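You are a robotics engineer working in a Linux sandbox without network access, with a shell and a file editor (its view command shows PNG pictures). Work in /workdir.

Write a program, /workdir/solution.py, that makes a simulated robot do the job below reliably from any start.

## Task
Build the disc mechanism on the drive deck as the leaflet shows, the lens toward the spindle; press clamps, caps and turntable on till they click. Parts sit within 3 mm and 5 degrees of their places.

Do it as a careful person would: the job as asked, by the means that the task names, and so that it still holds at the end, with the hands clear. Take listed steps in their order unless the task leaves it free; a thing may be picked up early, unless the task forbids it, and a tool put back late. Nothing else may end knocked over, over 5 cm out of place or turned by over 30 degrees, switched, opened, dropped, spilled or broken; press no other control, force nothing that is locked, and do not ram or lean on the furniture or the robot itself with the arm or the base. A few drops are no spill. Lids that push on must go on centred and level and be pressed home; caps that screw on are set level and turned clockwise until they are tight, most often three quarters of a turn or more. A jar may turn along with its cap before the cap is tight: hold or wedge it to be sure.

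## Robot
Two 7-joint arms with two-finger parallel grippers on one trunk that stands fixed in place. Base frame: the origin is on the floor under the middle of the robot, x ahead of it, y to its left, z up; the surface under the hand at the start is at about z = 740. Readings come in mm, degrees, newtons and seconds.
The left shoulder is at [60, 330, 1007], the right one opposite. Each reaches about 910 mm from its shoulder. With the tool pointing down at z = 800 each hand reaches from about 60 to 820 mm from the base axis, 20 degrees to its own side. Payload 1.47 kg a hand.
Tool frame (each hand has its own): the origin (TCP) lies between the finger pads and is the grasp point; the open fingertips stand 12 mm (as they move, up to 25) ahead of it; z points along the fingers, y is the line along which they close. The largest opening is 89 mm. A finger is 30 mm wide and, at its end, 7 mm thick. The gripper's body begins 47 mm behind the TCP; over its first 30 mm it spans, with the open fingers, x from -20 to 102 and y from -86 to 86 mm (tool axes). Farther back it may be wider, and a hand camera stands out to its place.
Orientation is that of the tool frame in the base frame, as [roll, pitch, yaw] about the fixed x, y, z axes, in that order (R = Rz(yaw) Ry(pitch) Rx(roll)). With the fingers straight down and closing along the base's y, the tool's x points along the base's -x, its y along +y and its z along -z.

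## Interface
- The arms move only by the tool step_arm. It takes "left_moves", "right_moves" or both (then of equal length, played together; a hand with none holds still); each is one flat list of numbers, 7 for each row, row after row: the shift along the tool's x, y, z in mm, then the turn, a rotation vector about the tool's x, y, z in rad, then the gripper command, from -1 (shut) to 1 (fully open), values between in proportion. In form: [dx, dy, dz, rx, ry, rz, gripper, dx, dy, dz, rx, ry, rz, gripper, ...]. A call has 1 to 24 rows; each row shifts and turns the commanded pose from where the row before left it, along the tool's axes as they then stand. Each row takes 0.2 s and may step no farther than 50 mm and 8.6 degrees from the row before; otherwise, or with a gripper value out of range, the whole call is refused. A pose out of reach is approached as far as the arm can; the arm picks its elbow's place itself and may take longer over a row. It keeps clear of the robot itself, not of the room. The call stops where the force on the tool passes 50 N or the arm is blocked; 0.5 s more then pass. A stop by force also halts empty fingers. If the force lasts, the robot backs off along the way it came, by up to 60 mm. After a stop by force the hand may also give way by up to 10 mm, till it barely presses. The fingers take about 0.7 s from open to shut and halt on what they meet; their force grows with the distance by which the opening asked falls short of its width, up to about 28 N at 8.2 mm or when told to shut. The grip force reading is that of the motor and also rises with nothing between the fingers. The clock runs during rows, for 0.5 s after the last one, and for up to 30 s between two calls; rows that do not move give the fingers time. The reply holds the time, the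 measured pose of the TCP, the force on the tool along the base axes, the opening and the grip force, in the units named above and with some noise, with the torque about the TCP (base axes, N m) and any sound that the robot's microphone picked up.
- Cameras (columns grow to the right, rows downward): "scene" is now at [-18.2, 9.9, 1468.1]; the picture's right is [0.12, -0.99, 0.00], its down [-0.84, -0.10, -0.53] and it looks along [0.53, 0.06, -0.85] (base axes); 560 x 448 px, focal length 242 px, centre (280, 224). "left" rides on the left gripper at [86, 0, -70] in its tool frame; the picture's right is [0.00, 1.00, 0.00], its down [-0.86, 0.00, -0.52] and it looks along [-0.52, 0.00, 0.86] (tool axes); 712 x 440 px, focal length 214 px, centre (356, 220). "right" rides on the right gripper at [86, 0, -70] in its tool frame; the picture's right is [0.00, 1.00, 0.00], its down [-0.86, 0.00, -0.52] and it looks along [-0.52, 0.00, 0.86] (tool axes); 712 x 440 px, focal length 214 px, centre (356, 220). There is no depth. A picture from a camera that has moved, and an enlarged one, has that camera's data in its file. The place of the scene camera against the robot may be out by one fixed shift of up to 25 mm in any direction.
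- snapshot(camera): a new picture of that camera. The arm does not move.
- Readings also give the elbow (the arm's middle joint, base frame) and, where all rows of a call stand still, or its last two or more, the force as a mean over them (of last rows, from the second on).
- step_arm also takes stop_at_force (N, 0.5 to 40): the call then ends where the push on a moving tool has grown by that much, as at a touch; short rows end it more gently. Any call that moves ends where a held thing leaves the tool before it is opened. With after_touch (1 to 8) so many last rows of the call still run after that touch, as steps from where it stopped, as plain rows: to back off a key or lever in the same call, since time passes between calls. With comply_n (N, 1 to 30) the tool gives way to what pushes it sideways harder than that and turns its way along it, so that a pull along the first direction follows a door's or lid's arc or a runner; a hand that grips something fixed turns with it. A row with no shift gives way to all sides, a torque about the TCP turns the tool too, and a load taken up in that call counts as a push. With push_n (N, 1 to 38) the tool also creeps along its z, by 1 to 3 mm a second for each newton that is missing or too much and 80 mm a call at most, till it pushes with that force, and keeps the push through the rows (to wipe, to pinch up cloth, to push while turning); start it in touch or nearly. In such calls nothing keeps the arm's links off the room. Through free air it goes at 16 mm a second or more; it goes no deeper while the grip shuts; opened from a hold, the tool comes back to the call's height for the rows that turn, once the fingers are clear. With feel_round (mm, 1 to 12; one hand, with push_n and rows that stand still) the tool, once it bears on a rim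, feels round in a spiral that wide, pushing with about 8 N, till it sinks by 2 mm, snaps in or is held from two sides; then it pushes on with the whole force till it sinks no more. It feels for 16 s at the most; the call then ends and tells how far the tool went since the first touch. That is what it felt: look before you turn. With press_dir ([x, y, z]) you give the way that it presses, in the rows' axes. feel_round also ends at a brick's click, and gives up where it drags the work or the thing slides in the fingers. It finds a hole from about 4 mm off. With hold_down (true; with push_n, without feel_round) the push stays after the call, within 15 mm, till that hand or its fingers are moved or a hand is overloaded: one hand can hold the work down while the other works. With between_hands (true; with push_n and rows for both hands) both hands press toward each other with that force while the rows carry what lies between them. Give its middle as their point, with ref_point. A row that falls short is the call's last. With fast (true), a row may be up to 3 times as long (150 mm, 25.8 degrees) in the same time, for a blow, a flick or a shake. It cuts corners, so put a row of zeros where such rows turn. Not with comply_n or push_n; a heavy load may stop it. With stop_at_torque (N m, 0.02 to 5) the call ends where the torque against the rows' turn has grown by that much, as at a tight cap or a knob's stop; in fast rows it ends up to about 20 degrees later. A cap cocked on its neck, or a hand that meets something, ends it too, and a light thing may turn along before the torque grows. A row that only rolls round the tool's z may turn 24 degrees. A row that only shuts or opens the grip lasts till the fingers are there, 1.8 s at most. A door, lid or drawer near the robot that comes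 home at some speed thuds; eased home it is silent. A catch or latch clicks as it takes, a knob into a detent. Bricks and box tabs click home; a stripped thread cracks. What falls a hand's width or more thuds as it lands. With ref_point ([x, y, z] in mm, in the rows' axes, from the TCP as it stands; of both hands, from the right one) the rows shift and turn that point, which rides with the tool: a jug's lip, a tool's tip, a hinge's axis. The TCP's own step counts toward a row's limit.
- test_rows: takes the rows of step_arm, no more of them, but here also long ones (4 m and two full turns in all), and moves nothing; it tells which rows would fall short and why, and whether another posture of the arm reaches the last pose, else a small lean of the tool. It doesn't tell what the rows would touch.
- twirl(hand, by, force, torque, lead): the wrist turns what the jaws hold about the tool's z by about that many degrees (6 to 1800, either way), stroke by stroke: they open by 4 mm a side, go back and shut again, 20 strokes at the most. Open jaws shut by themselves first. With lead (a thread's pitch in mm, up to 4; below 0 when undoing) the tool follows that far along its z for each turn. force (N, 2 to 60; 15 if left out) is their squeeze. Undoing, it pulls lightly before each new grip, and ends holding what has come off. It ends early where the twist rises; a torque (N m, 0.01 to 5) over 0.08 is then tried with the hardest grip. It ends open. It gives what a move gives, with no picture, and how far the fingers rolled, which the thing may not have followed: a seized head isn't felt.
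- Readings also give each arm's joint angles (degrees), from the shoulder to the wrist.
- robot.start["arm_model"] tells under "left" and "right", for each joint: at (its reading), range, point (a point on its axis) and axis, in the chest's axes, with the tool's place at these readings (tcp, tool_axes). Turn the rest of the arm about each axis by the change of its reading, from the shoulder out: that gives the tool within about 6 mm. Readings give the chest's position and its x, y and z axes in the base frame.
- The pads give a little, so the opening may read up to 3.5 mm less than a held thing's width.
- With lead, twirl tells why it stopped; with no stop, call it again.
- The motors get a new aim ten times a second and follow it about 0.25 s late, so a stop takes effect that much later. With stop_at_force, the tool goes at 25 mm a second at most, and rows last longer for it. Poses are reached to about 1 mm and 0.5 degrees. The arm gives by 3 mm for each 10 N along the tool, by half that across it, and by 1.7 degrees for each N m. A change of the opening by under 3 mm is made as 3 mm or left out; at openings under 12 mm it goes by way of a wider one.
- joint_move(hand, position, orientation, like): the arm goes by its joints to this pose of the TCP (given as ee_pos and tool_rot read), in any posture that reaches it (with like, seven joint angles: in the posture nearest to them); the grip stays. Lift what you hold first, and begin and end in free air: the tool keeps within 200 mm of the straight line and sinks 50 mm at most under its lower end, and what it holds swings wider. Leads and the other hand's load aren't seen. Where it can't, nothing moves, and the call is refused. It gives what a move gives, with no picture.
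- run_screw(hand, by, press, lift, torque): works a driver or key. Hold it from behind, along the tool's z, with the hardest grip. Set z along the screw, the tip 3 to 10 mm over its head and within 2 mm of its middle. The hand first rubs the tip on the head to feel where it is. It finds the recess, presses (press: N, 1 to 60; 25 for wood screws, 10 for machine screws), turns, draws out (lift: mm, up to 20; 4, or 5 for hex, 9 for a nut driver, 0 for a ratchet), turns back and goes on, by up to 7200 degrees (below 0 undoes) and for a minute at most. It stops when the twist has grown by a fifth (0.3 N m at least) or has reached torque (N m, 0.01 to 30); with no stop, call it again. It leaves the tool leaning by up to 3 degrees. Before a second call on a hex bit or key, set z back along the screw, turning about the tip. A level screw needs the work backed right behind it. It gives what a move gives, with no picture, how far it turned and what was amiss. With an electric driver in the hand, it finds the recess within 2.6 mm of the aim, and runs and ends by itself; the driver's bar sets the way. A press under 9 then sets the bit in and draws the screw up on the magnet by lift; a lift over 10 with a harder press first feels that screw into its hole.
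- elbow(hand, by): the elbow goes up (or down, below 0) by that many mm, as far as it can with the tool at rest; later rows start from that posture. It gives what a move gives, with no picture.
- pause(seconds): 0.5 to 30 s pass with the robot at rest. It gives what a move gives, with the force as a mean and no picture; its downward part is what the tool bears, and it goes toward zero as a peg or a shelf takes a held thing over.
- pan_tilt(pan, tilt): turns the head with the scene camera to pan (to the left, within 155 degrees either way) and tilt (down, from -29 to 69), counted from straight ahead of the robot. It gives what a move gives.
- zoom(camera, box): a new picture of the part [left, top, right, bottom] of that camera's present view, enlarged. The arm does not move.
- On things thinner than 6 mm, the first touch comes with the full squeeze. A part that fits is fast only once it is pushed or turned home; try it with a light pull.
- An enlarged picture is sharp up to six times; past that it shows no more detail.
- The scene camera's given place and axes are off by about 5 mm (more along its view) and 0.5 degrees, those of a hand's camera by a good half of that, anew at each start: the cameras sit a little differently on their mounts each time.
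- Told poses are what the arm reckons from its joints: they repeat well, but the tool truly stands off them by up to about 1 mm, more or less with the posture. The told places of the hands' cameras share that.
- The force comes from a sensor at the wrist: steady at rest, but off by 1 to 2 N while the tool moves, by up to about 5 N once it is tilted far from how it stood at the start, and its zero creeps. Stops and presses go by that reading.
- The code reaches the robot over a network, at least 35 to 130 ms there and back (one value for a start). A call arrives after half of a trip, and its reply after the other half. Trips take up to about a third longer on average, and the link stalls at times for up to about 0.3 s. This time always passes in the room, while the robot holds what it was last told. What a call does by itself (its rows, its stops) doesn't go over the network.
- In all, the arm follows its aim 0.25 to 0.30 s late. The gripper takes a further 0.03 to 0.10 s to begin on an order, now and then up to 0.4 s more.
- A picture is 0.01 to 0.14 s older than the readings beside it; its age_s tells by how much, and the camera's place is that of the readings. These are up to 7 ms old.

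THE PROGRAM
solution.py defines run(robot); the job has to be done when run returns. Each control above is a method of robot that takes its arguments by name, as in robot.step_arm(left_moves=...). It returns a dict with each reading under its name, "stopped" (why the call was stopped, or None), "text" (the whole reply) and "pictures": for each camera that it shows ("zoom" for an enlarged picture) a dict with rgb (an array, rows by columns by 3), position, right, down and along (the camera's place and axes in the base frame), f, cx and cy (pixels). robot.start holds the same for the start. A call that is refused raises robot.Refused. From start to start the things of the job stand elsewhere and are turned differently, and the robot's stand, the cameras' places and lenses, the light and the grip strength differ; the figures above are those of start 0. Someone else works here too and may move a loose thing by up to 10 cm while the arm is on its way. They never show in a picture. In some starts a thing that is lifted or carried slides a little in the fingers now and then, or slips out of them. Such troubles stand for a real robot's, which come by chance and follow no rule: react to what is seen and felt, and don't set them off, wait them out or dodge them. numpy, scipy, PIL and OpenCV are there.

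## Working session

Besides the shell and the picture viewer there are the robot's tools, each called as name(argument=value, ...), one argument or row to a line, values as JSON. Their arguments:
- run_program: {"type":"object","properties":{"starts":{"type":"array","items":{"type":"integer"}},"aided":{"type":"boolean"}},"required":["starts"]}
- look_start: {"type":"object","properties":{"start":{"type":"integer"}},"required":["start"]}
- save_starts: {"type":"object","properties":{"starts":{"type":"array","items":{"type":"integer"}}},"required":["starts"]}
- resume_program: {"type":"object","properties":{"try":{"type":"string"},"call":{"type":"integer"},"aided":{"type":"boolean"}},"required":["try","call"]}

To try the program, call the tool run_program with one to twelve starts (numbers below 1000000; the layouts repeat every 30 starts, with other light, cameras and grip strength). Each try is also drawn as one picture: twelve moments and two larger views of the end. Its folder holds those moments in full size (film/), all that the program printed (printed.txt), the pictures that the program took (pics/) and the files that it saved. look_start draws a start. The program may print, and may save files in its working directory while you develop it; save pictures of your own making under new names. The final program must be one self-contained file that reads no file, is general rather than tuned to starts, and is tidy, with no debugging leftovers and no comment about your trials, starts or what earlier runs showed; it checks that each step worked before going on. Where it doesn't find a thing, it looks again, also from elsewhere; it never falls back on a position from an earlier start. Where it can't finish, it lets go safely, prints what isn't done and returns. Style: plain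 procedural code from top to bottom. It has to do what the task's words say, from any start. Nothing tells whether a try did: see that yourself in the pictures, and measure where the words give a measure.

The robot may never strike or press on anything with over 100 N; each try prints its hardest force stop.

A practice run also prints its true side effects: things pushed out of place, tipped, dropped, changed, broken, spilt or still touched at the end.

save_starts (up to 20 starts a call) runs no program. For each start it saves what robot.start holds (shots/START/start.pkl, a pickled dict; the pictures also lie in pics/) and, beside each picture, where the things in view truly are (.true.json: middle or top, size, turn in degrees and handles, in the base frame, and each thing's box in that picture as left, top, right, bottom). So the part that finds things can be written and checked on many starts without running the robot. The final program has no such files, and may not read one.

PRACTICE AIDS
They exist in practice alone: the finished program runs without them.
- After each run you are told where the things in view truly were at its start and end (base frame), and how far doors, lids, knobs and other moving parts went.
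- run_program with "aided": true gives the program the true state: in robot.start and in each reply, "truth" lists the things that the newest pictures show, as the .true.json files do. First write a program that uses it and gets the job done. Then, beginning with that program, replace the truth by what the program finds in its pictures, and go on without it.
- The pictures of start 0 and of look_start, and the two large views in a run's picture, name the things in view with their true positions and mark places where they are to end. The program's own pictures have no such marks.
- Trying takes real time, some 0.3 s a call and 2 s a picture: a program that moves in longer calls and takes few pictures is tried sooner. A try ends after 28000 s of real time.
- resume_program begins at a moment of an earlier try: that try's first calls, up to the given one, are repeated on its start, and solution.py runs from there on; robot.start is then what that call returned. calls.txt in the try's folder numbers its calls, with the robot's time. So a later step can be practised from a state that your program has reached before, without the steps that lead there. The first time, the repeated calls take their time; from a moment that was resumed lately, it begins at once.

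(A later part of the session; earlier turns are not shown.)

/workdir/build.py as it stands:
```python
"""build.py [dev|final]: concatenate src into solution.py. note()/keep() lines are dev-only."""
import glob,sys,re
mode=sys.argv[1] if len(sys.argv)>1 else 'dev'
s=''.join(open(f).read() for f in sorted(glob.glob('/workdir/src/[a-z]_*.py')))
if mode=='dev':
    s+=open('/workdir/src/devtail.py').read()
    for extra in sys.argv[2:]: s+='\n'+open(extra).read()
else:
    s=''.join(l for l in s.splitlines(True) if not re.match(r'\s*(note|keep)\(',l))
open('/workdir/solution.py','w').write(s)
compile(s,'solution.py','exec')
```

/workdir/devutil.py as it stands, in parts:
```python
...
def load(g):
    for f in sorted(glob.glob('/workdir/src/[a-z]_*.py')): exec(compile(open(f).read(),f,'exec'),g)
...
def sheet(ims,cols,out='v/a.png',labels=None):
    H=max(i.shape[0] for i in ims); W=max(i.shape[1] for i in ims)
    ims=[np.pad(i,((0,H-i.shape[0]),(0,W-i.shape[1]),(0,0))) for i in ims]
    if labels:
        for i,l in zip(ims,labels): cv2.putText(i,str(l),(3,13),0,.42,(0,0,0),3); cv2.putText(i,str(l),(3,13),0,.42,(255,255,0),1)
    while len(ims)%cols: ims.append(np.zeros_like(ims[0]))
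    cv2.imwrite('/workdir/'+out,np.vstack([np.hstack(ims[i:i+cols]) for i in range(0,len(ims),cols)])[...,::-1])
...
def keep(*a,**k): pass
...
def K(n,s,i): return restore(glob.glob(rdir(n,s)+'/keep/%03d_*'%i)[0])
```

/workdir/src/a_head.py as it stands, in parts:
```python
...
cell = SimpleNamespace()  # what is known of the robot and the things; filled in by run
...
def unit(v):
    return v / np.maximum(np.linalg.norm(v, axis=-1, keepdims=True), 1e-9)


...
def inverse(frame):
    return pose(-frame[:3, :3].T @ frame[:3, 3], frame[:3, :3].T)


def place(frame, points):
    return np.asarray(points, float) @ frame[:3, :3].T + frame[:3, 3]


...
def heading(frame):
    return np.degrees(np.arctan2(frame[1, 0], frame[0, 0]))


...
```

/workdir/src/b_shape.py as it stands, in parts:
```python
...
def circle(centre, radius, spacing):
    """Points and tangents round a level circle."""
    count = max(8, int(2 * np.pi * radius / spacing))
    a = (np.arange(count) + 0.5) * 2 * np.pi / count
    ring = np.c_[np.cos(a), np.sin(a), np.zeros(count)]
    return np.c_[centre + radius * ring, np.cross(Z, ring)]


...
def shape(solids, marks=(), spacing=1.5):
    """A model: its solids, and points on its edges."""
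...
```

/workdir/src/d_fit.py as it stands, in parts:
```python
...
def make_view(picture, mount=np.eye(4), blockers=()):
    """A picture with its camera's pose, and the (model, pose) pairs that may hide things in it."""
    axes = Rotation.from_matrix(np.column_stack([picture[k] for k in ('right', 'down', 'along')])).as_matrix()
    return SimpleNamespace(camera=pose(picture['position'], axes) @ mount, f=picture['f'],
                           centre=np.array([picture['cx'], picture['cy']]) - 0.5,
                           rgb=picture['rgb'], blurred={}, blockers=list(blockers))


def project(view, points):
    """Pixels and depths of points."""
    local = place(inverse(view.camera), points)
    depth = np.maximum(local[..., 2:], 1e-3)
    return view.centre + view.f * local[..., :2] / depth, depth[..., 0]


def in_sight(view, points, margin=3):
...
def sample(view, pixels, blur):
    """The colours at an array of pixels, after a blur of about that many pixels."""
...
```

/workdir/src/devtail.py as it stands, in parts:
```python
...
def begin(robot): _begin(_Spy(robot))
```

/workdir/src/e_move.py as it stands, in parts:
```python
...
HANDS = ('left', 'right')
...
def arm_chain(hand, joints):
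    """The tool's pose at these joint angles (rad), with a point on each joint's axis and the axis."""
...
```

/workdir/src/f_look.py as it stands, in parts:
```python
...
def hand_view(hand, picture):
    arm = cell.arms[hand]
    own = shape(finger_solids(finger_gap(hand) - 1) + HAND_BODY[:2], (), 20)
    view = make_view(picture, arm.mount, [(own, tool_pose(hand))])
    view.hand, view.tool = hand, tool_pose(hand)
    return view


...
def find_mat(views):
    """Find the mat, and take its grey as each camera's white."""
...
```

View /workdir/runs/009_start2/film.png

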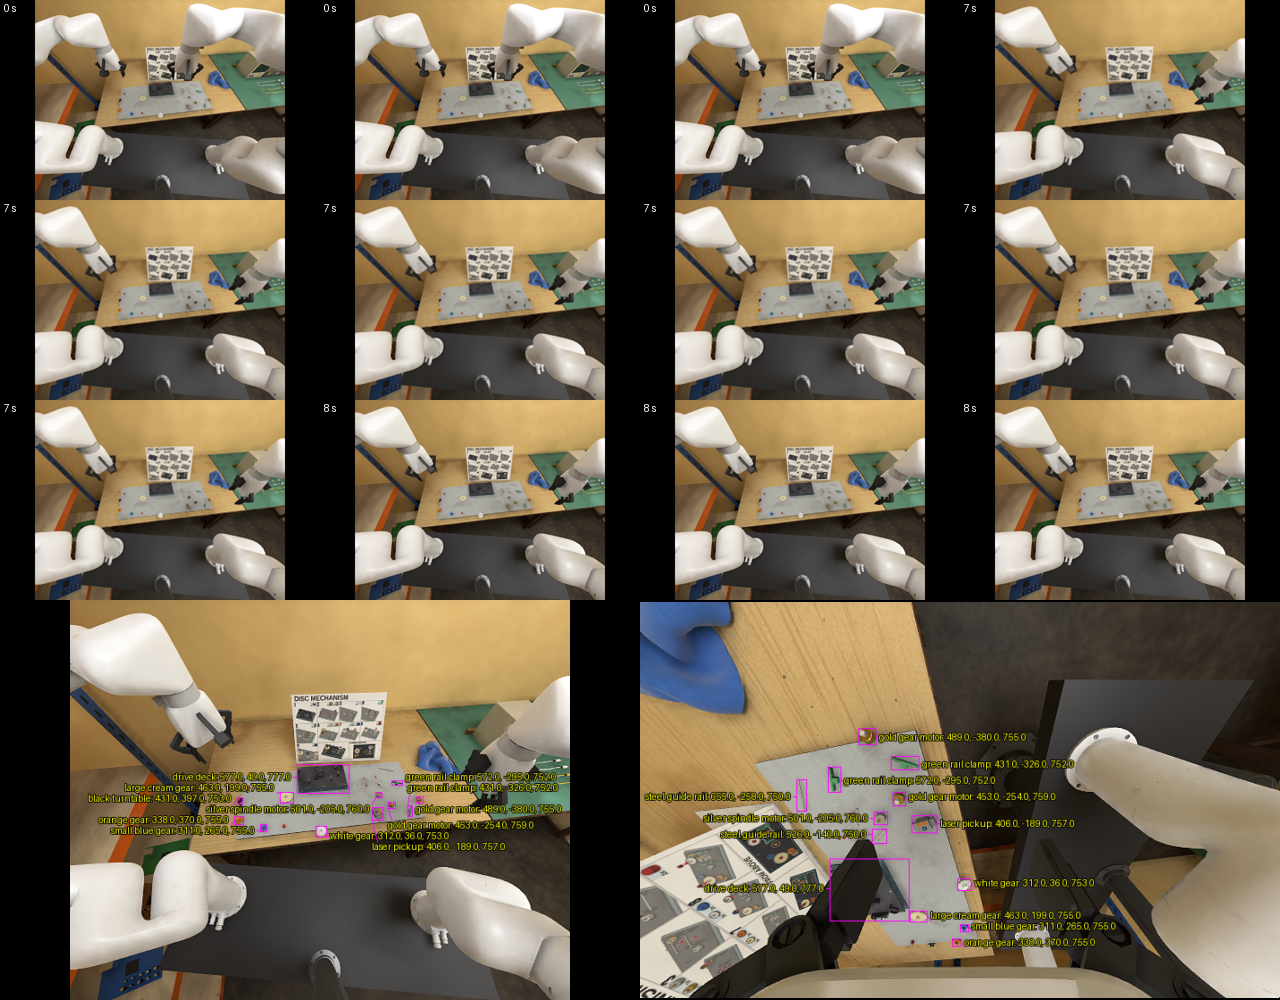

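```bash
cd /workdir && cat > x1.py <<'E'
def run(robot):
    begin(robot)
    views = [hand_view(hand, cell.robot.start['pictures'][hand]) for hand in HANDS]
    find_mat(views)
    vs=[]
    for pan,tilt in ((45,20),(90,20),(135,25),(70,55),(70,-15),(-45,20),(-100,25),(0,5)):
        cell.robot.pan_tilt(pan=pan,tilt=tilt)
        vs.append(make_view(cell.robot.snapshot(camera='scene')['pictures']['scene']))
    keep('room',vs+views)
E
python3 build.py dev x1.py; python3 -c "
import pickle,numpy as np
m=pickle.load(open('v/mats.pkl','rb'))
from devutil import *
for s in range(20):
    f=m[s]; print(s, f[:2,3].round(), round(heading(f),1), 'left shoulder in mat',place(inverse(f),[60,330,0])[:2].round(), 'right',place(inverse(f),[60,-330,0])[:2].round())
"
```

```text
0 [461.  54.] 0.7 left shoulder in mat [-397.  281.] right [-405. -379.]
1 [575.  12.] 14.1 left shoulder in mat [-422.  434.] right [-583. -206.]
2 [489.  12.] 11.3 left shoulder in mat [-358.  396.] right [-487. -252.]
3 [484. 136.] 12.4 left shoulder in mat [-373.  280.] right [-514. -364.]
4 [469.  57.] 3.7 left shoulder in mat [-391.  299.] right [-434. -359.]
5 [586. -71.] -4.5 left shoulder in mat [-556.  358.] right [-504. -300.]
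6 [431.  66.] -3.5 left shoulder in mat [-387.  241.] right [-346. -418.]
7 [493.  49.] 2.2 left shoulder in mat [-422.  298.] right [-448. -361.]
8 [431.  60.] -2.7 left shoulder in mat [-383.  252.] right [-352. -407.]
9 [485. -31.] -8.5 left shoulder in mat [-474.  293.] right [-376. -359.]
10 [479. -39.] -6.7 left shoulder in mat [-459.  317.] right [-382. -338.]
11 [583. -75.] -5.1 left shoulder in mat [-556.  357.] right [-498. -300.]
12 [430.  31.] 4.6 left shoulder in mat [-345.  328.] right [-398. -330.]
13 [ 485. -117.] -14.8 left shoulder in mat [-525.  323.] right [-356. -315.]
14 [545. -53.] 2.1 left shoulder in mat [-471.  400.] right [-495. -260.]
15 [506.  27.] 13.6 left shoulder in mat [-362.  399.] right [-518. -242.]
16 [486. -44.] 8.1 left shoulder in mat [-369.  430.] right [-462. -223.]
17 [571. -59.] 0.8 left shoulder in mat [-506.  396.] right [-515. -264.]
18 [612. -63.] -8.6 left shoulder in mat [-605.  305.] right [-506. -347.]
19 [ 499. -107.] -2.0 left shoulder in mat [-454.  421.] right [-430. -238.]
```

run_program(
  starts=[2,6,18],
)

```text
start 2: the program ran to its end; ended at 17 s after 16 calls; force stops 0; side effects: none; picture: runs/010_start2/film.png
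truly, at the start (base frame, mm): drive deck middle [577.0, 49.0, 777.0], turned 100.0 degrees; silver spindle motor middle [501.0, -205.0, 760.0], turned -129.0 degrees; gold gear motor middle [489.0, -380.0, 755.0], turned 143.0 degrees; gold gear motor middle [453.0, -254.0, 759.0], turned 21.0 degrees; large cream gear middle [463.0, 199.0, 755.0], turned 155.0 degrees; white gear middle [312.0, 36.0, 753.0], turned -161.0 degrees; orange gear middle [338.0, 370.0, 755.0], turned -142.0 degrees; small blue gear middle [311.0, 265.0, 755.0], turned -152.0 degrees; steel guide rail middle [526.0, -140.0, 750.0], turned 46.0 degrees; steel guide rail middle [655.0, -258.0, 750.0], turned 78.0 degrees; laser pickup middle [406.0, -189.0, 757.0], turned -70.0 degrees; red gear cap middle [502.0, 373.0, 754.0], turned -144.0 degrees; red gear cap middle [322.0, 184.0, 754.0], turned 156.0 degrees; green rail clamp middle [431.0, -326.0, 752.0], turned -98.0 degrees; green rail clamp middle [572.0, -295.0, 752.0], turned -6.0 degrees; black turntable middle [431.0, 397.0, 753.0], turned 51.0 degrees
truly, at the end (base frame, mm): drive deck middle [577.0, 49.0, 777.0], turned 100.0 degrees; silver spindle motor middle [501.0, -205.0, 760.0], turned -129.0 degrees; gold gear motor middle [489.0, -380.0, 755.0], turned 143.0 degrees; gold gear motor middle [453.0, -254.0, 759.0], turned 21.0 degrees; large cream gear middle [463.0, 199.0, 755.0], turned 155.0 degrees; white gear middle [312.0, 36.0, 753.0], turned -161.0 degrees; orange gear middle [338.0, 370.0, 755.0], turned -142.0 degrees; small blue gear middle [311.0, 265.0, 755.0], turned -152.0 degrees; steel guide rail middle [526.0, -140.0, 750.0], turned 46.0 degrees; steel guide rail middle [655.0, -258.0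, 750.0], turned 78.0 degrees; laser pickup middle [406.0, -189.0, 757.0], turned -70.0 degrees; red gear cap middle [502.0, 373.0, 754.0], turned -144.0 degrees; red gear cap middle [322.0, 184.0, 754.0], turned 156.0 degrees; green rail clamp middle [431.0, -326.0, 752.0], turned -98.0 degrees; green rail clamp middle [572.0, -295.0, 752.0], turned -6.0 degrees; black turntable middle [431.0, 397.0, 753.0], turned 51.0 degrees

start 6: the program ran to its end; ended at 17 s after 16 calls; force stops 0; side effects: none; picture: runs/010_start6/film.png
truly, at the start (base frame, mm): drive deck middle [476.0, 24.0, 777.0], turned -3.0 degrees; silver spindle motor middle [340.0, -153.0, 760.0], turned 37.0 degrees; gold gear motor middle [291.0, -262.0, 759.0], turned 48.0 degrees; gold gear motor middle [320.0, -12.0, 759.0], turned 79.0 degrees; large cream gear middle [465.0, 426.0, 755.0], turned 179.0 degrees; white gear middle [300.0, 359.0, 755.0], turned -36.0 degrees; orange gear middle [493.0, 245.0, 755.0], turned -138.0 degrees; small blue gear middle [315.0, 434.0, 755.0], turned -134.0 degrees; steel guide rail middle [473.0, -194.0, 750.0], turned 92.0 degrees; steel guide rail middle [535.0, -280.0, 750.0], turned 34.0 degrees; laser pickup middle [421.0, -301.0, 757.0], turned 173.0 degrees; red gear cap middle [338.0, 478.0, 746.0], turned 84.0 degrees; red gear cap middle [333.0, 247.0, 754.0], turned 12.0 degrees; green rail clamp middle [271.0, -133.0, 752.0], turned -175.0 degrees; green rail clamp middle [407.0, -233.0, 752.0], turned -174.0 degrees; black turntable middle [274.0, -30.0, 755.0], turned 72.0 degrees
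truly, at the end (base frame, mm): drive deck middle [476.0, 24.0, 777.0], turned -3.0 degrees; silver spindle motor middle [340.0, -153.0, 760.0], turned 37.0 degrees; gold gear motor middle [291.0, -262.0, 759.0], turned 48.0 degrees; gold gear motor middle [320.0, -12.0, 759.0], turned 79.0 degrees; large cream gear middle [465.0, 426.0, 755.0], turned 179.0 degrees; white gear middle [300.0, 359.0, 755.0], turned -36.0 degrees; orange gear middle [493.0, 245.0, 755.0], turned -138.0 degrees; small blue gear middle [315.0, 434.0, 755.0], turned -134.0 degrees; steel guide rail middle [473.0, -194.0, 750.0], turned 92.0 degrees; steel guide rail middle [535.0, -280.0, 750.0], turned 34.0 degrees; laser pickup middle [421.0, -301.0, 757.0], turned 173.0 degrees; red gear cap middle [338.0, 478.0, 746.0], turned 84.0 degrees; red gear cap middle [333.0, 247.0, 754.0], turned 12.0 degrees; green rail clamp middle [407.0, -233.0, 752.0], turned -174.0 degrees; black turntable middle [274.0, -30.0, 755.0], turned 72.0 degrees; pale grey work mat middle [431.0, 65.0, 750.0], turned -93.0 degrees

start 18: the program ran to its end; ended at 16 s after 16 calls; force stops 0; side effects: none; picture: runs/010_start18/film.png
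truly, at the start (base frame, mm): drive deck middle [569.0, -58.0, 777.0], turned 79.0 degrees; silver spindle motor middle [462.0, -352.0, 760.0], turned -153.0 degrees; gold gear motor middle [468.0, -438.0, 752.0], turned 167.0 degrees; gold gear motor middle [409.0, -329.0, 759.0], turned 26.0 degrees; large cream gear middle [677.0, 122.0, 755.0], turned -99.0 degrees; white gear middle [568.0, 129.0, 755.0], turned 85.0 degrees; orange gear middle [496.0, 238.0, 755.0], turned -73.0 degrees; small blue gear middle [542.0, 378.0, 747.0], turned -25.0 degrees; steel guide rail middle [596.0, -372.0, 750.0], turned -68.0 degrees; steel guide rail middle [714.0, -235.0, 750.0], turned -126.0 degrees; laser pickup middle [520.0, -436.0, 756.0], turned 12.0 degrees; red gear cap middle [787.0, 211.0, 754.0], turned -119.0 degrees; red gear cap middle [524.0, 330.0, 754.0], turned 78.0 degrees; green rail clamp middle [652.0, -186.0, 752.0], turned 179.0 degrees; green rail clamp middle [549.0, -348.0, 752.0], turned 170.0 degrees; black turntable middle [632.0, 190.0, 755.0], turned -114.0 degrees
truly, at the end (base frame, mm): drive deck middle [569.0, -58.0, 777.0], turned 79.0 degrees; silver spindle motor middle [462.0, -352.0, 760.0], turned -153.0 degrees; gold gear motor middle [468.0, -438.0, 752.0], turned 167.0 degrees; gold gear motor middle [409.0, -329.0, 759.0], turned 26.0 degrees; large cream gear middle [677.0, 122.0, 755.0], turned -99.0 degrees; white gear middle [568.0, 129.0, 755.0], turned 85.0 degrees; orange gear middle [496.0, 238.0, 755.0], turned -73.0 degrees; small blue gear middle [542.0, 378.0, 747.0], turned -25.0 degrees; steel guide rail middle [596.0, -372.0, 750.0], turned -68.0 degrees; steel guide rail middle [714.0, -235.0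, 750.0], turned -126.0 degrees; laser pickup middle [520.0, -436.0, 756.0], turned 12.0 degrees; red gear cap middle [787.0, 211.0, 754.0], turned -119.0 degrees; red gear cap middle [524.0, 330.0, 754.0], turned 78.0 degrees; green rail clamp middle [652.0, -186.0, 752.0], turned 179.0 degrees; green rail clamp middle [549.0, -348.0, 752.0], turned 170.0 degrees; black turntable middle [632.0, 190.0, 755.0], turned -114.0 degrees
```

```bash
cd /workdir && python3 -c "
from devutil import *
ims=[]
for s in (2,18):
    ims+= [v.rgb for v in K(10,s,1)['views'][:8]]
sheet([ims[i] for i in (0,1,2,3,4,5,8,9,13)],3)
"
```

```text
(no output)
```

View /workdir/v/a.png

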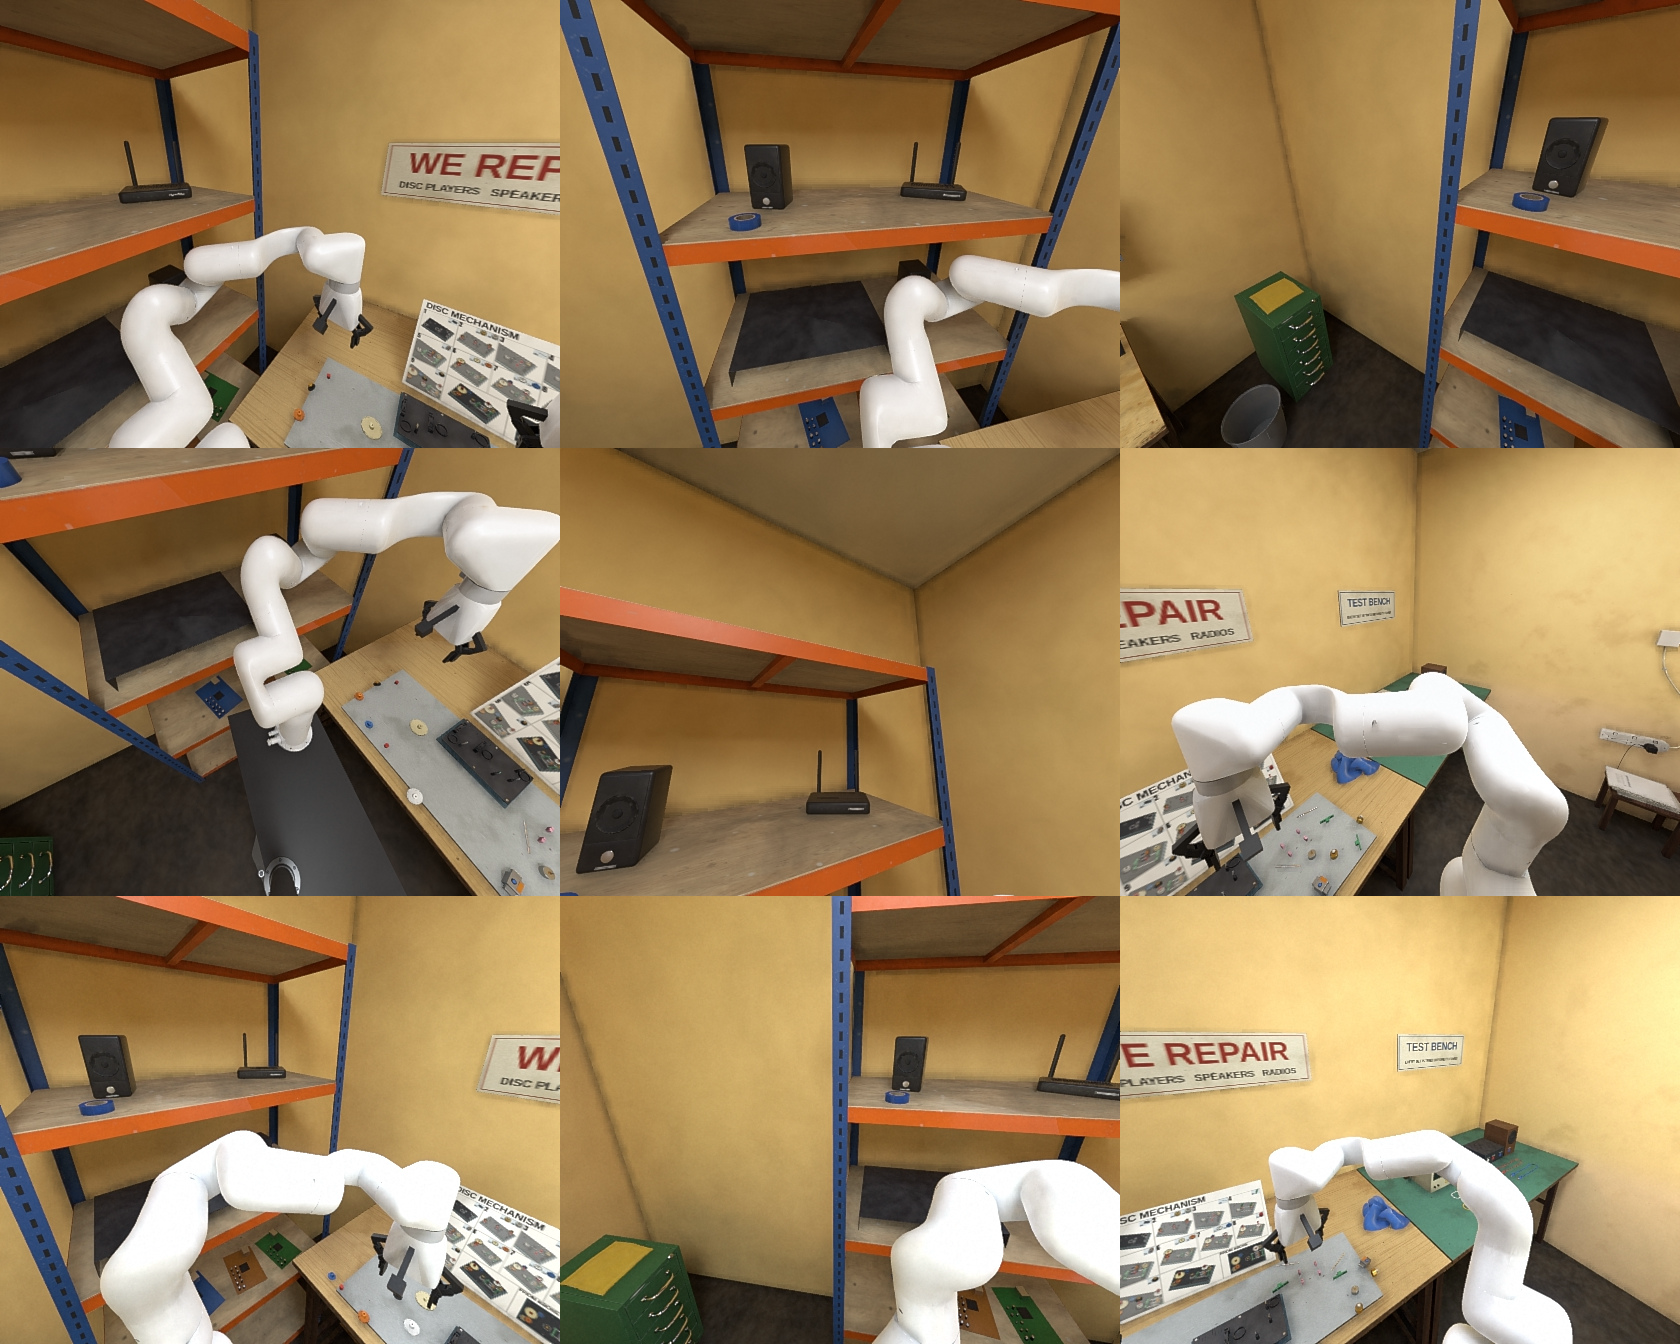

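```bash
cd /workdir && cat >> devutil.py <<'E'
def ray(v,px,frame=np.eye(4)):
    c=inverse(frame)@v.camera; return c[:3,3],unit(c[:3,:3]@np.r_[(np.array(px)-v.centre)/v.f,1])
def tri(rays):
    A=sum(np.eye(3)-np.outer(d,d) for o,d in rays); b=sum((np.eye(3)-np.outer(d,d))@o for o,d in rays); p=np.linalg.solve(A,b)
    return p.round(1),[round(np.linalg.norm(np.cross(p-o,d)),1) for o,d in rays]
E
python3 -c "
from devutil import *
a=K(10,2,1)['views']; ma=cell.mat; b=K(10,18,1)['views']; mb=cell.mat; c=K(10,6,1)['views']; mc=cell.mat
print(tri([ray(a[0],(253,197),ma),ray(b[0],(333,188),mb)]))
print(tri([ray(a[1],(102,246),ma),ray(b[1],(291,209),mb)]))
print(tri([ray(a[1],(108,265),ma),ray(b[1],(291,223),mb)]))
print('sign',tri([ray(a[0],(387,142),ma),ray(b[0],(495,139),mb)]))
ims=[]
for vs,m in((a,ma),(b,mb),(c,mc)):
  for v in (vs[0],vs[3]):
    im=v.rgb.copy()
    for z in (1350,1300,850):
      P=place(m,np.linspace([-650,650,z],[420,650,z],40)); px,d=project(v,P)
      for p in px[d>10]: cv2.circle(im,tuple(int(x) for x in p),1,(0,255,0),-1)
    ims.append(im)
sheet(ims,3)
"
```

```text
(array([439.7, 975. , 505.6]), [np.float64(9.3), np.float64(9.3)])
(array([-788.1,  616.8,  625.8]), [np.float64(1.5), np.float64(1.5)])
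(array([-787.2,  615.8,  589.9]), [np.float64(2.1), np.float64(2.1)])
sign (array([676.9, 359.7, 787.1]), [np.float64(6.4), np.float64(6.4)])
```

```bash
cd /workdir && python3 -c "
from devutil import *
ims=[]
for s in (2,6,18):
    vs=K(10,s,1)['views']; m=cell.mat
    # warp onto the plane y=620 of the mat
    xs=np.arange(-1000,800,3.); zs=np.arange(1200,-500,-3.)
    G=place(m,np.stack(np.meshgrid(xs,[620],zs),-1)[0].transpose(1,0,2))
    im=np.zeros(G.shape,'u1')
    for v in (vs[4],vs[3],vs[2],vs[0],vs[1]):
        ok=in_sight(v,G.reshape(-1,3)).reshape(G.shape[:2]); im[ok]=sample(v,project(v,G)[0],.5)[ok]
    for x in range(-1000,800,200): cv2.putText(im,str(x),(int((x+1000)/3),12),0,.35,(0,255,0)); im[::6,int((x+1000)/3)]=(0,255,0)
    for z in range(-400,1200,200): cv2.putText(im,str(z),(0,int((1200-z)/3)),0,.35,(0,255,0)); im[int((1200-z)/3),::6]=(0,255,0)
    ims.append(im)
sheet(ims,3)
"
```

```text
(no output)
```

View /workdir/v/a.png

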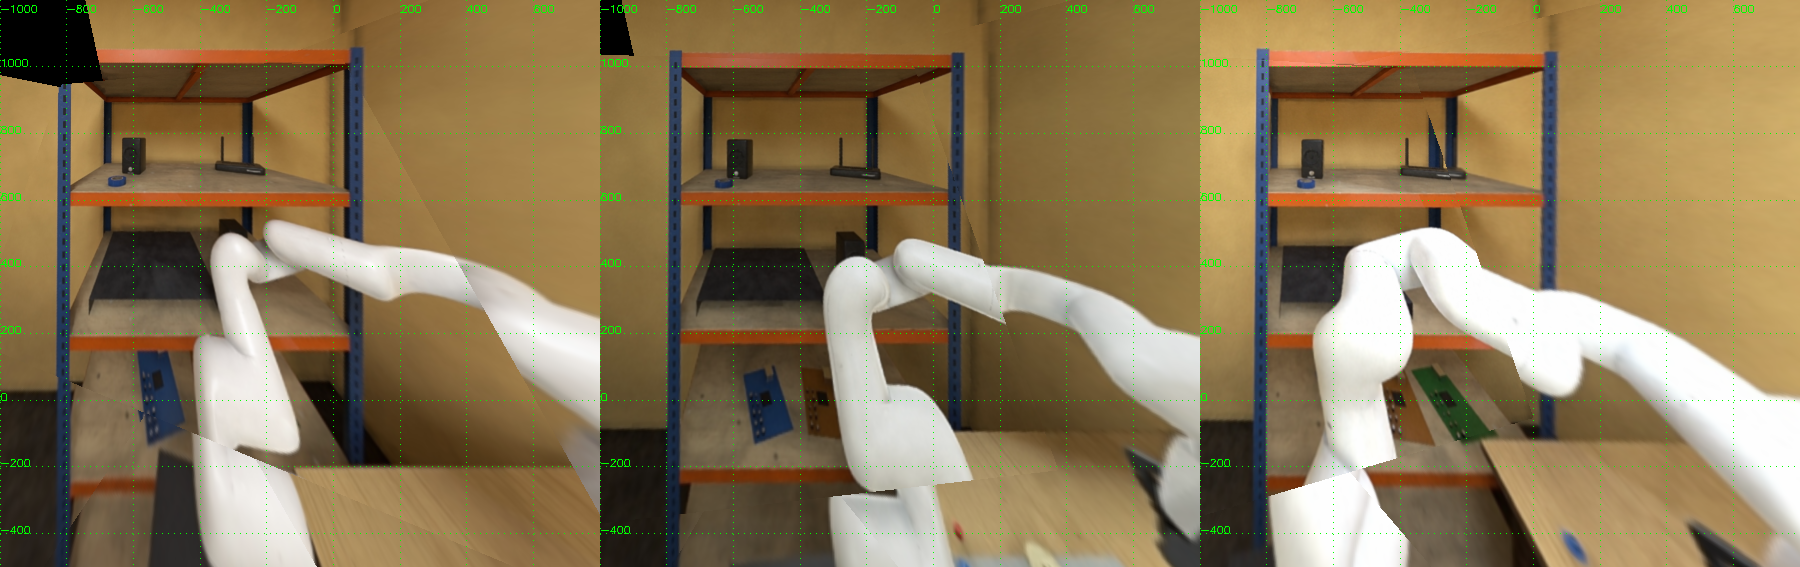

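```bash
cd /workdir && cat > t9.py <<'E'
from devutil import *
obs={2:dict(ul=(-805,1055-0),b1=(-785,625),b1r=(48,622),b2=(-785,150),b2r=(48,150),tr=(70,1055)),6:dict(b1=(-755,628),b1r=(45,626),b2=(-755,173),b2r=(45,170),tr=(73,1040)),18:dict(b1=(-795,624),b1r=(28,619),b2=(-795,156),tr=(52,1042))}
eye={}
for s in obs:
    v=K(10,s,1)['views'][1]; eye[s]=place(inverse(cell.mat),v.camera[:3,3])
print(eye)
for k in ('b1','b1r','b2','b2r','tr'):
    print(k,tri([(eye[s],unit(np.array([o[k][0],620,o[k][1]])-eye[s])) for s,o in obs.items() if k in o]))
K(10,2,1)
np.set_printoptions(precision=1,suppress=True)
t,p,a=arm_chain('left',np.radians([65,-50.4,-42.5,125.3,-32,92,-94.4]))
print(place(inverse(cell.mat),p)); print(a)
t,p,a=arm_chain('left',np.radians([0,0,0,90,0,0,0])); print(p,a,t)
mats=pickle.load(open('v/mats.pkl','rb'))
for s in range(20):
    d=pickle.load(open(f'shots/{s}/start.pkl','rb'))
    t,p,a=arm_chain('left',np.radians(d['left_joint angles']))
    knee=p[4]+a[4]*((p[3]-p[4])@a[4])
    print(s,place(inverse(mats[s]),[p[1],p[3],knee,p[5]]).round().tolist(),round(d['left_joint angles'][4]))
E
python3 t9.py
```

```text
{2: array([-558.21053216,  219.3971653 ,  790.11054808]), 6: array([-535.09954579,   20.91128045,  789.90288251]), 18: array([-733.25836504,   73.32706425,  789.79517773])}
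b1 (array([-789.6,  653.3,  615.1]), [np.float64(12.4), np.float64(21.1), np.float64(9.1)])
b1r (array([ 54.9, 631.4, 618.7]), [np.float64(5.7), np.float64(4.4), np.float64(8.0)])
b2 (array([-784.1,  637.7,  139.1]), [np.float64(11.1), np.float64(22.0), np.float64(12.9)])
b2r (array([ 21.2, 599.6, 186.8]), [np.float64(5.9), np.float64(5.9)])
tr (array([  74.3,  626.9, 1049. ]), [np.float64(8.9), np.float64(8.0), np.float64(7.1)])
[[-358.5  393.9  259.2]
 [-358.5  393.9  259.2]
 [-412.1  613.1  446. ]
 [-371.8  597.6  475.8]
 [ -98.2  400.7  574.2]
 [ -98.2  400.7  574.2]
 [ -37.5  346.   482. ]]
[[ 0.   0.  -1. ]
 [ 0.9  0.4  0. ]
 [ 0.3 -0.7 -0.6]
 [ 0.5  0.7 -0.5]
 [-0.8  0.5 -0.1]
 [ 0.5  0.9  0. ]
 [-0.1  0.   1. ]]
[[  60.   330.  1007.2]
 [  60.   330.  1007.2]
 [  60.   330.  1300.2]
 [ 112.4  330.  1300.2]
 [ 455.   329.9 1377.7]
 [ 455.   329.9 1377.7]
 [ 552.   329.9 1453.7]] [[ 0.  0. -1.]
 [ 0.  1.  0.]
 [-0.  0. -1.]
 [ 0.  1. -0.]
 [-1.  0.  0.]
 [ 0.  1.  0.]
 [-1.  0.  0.]] [[   0.    -0.     1.   701.8]
 [   0.    -1.    -0.   329.9]
 [   1.     0.    -0.  1453.8]
 [   0.     0.     0.     1. ]]
0 [[-397.0, 281.0, 259.0], [-435.0, 128.0, 512.0], [-413.0, 99.0, 580.0], [-103.0, 240.0, 541.0]] 27
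1 [[-422.0, 434.0, 259.0], [-453.0, 515.0, 544.0], [-436.0, 518.0, 620.0], [-174.0, 303.0, 570.0]] -9
2 [[-358.0, 396.0, 259.0], [-295.0, 606.0, 460.0], [-259.0, 642.0, 519.0], [-47.0, 374.0, 551.0]] -40
3 [[-373.0, 280.0, 259.0], [-376.0, 183.0, 541.0], [-348.0, 169.0, 612.0], [-48.0, 309.0, 522.0]] 18
4 [[-391.0, 299.0, 259.0], [-486.0, 394.0, 525.0], [-477.0, 406.0, 601.0], [-163.0, 269.0, 585.0]] -11
5 [[-556.0, 358.0, 259.0], [-576.0, 396.0, 554.0], [-564.0, 393.0, 630.0], [-285.0, 201.0, 580.0]] -4
6 [[-387.0, 241.0, 259.0], [-330.0, 420.0, 490.0], [-296.0, 454.0, 551.0], [-26.0, 248.0, 518.0]] -38
7 [[-422.0, 298.0, 259.0], [-477.0, 395.0, 535.0], [-456.0, 404.0, 609.0], [-162.0, 241.0, 547.0]] -13
8 [[-383.0, 252.0, 259.0], [-381.0, 149.0, 538.0], [-366.0, 129.0, 612.0], [-70.0, 301.0, 597.0]] 18
9 [[-474.0, 293.0, 259.0], [-454.0, 471.0, 497.0], [-426.0, 502.0, 563.0], [-166.0, 279.0, 558.0]] -32
10 [[-459.0, 317.0, 259.0], [-517.0, 380.0, 544.0], [-508.0, 389.0, 621.0], [-183.0, 284.0, 596.0]] -8
11 [[-557.0, 357.0, 259.0], [-551.0, 377.0, 556.0], [-522.0, 370.0, 628.0], [-233.0, 240.0, 499.0]] -4
12 [[-345.0, 328.0, 259.0], [-407.0, 209.0, 525.0], [-383.0, 182.0, 593.0], [-59.0, 248.0, 503.0]] 24
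13 [[-525.0, 323.0, 259.0], [-528.0, 348.0, 556.0], [-512.0, 350.0, 632.0], [-187.0, 265.0, 566.0]] -5
14 [[-471.0, 400.0, 259.0], [-539.0, 459.0, 543.0], [-530.0, 464.0, 620.0], [-214.0, 335.0, 593.0]] -6
15 [[-362.0, 399.0, 259.0], [-357.0, 567.0, 505.0], [-333.0, 588.0, 576.0], [-116.0, 322.0, 579.0]] -24
16 [[-369.0, 430.0, 259.0], [-343.0, 536.0, 536.0], [-311.0, 548.0, 606.0], [-42.0, 356.0, 515.0]] -22
17 [[-506.0, 396.0, 259.0], [-494.0, 481.0, 544.0], [-470.0, 489.0, 618.0], [-202.0, 286.0, 553.0]] -15
18 [[-605.0, 305.0, 259.0], [-605.0, 331.0, 556.0], [-583.0, 329.0, 630.0], [-275.0, 212.0, 535.0]] -5
19 [[-454.0, 421.0, 259.0], [-485.0, 538.0, 531.0], [-471.0, 551.0, 607.0], [-214.0, 325.0, 597.0]] -14
```

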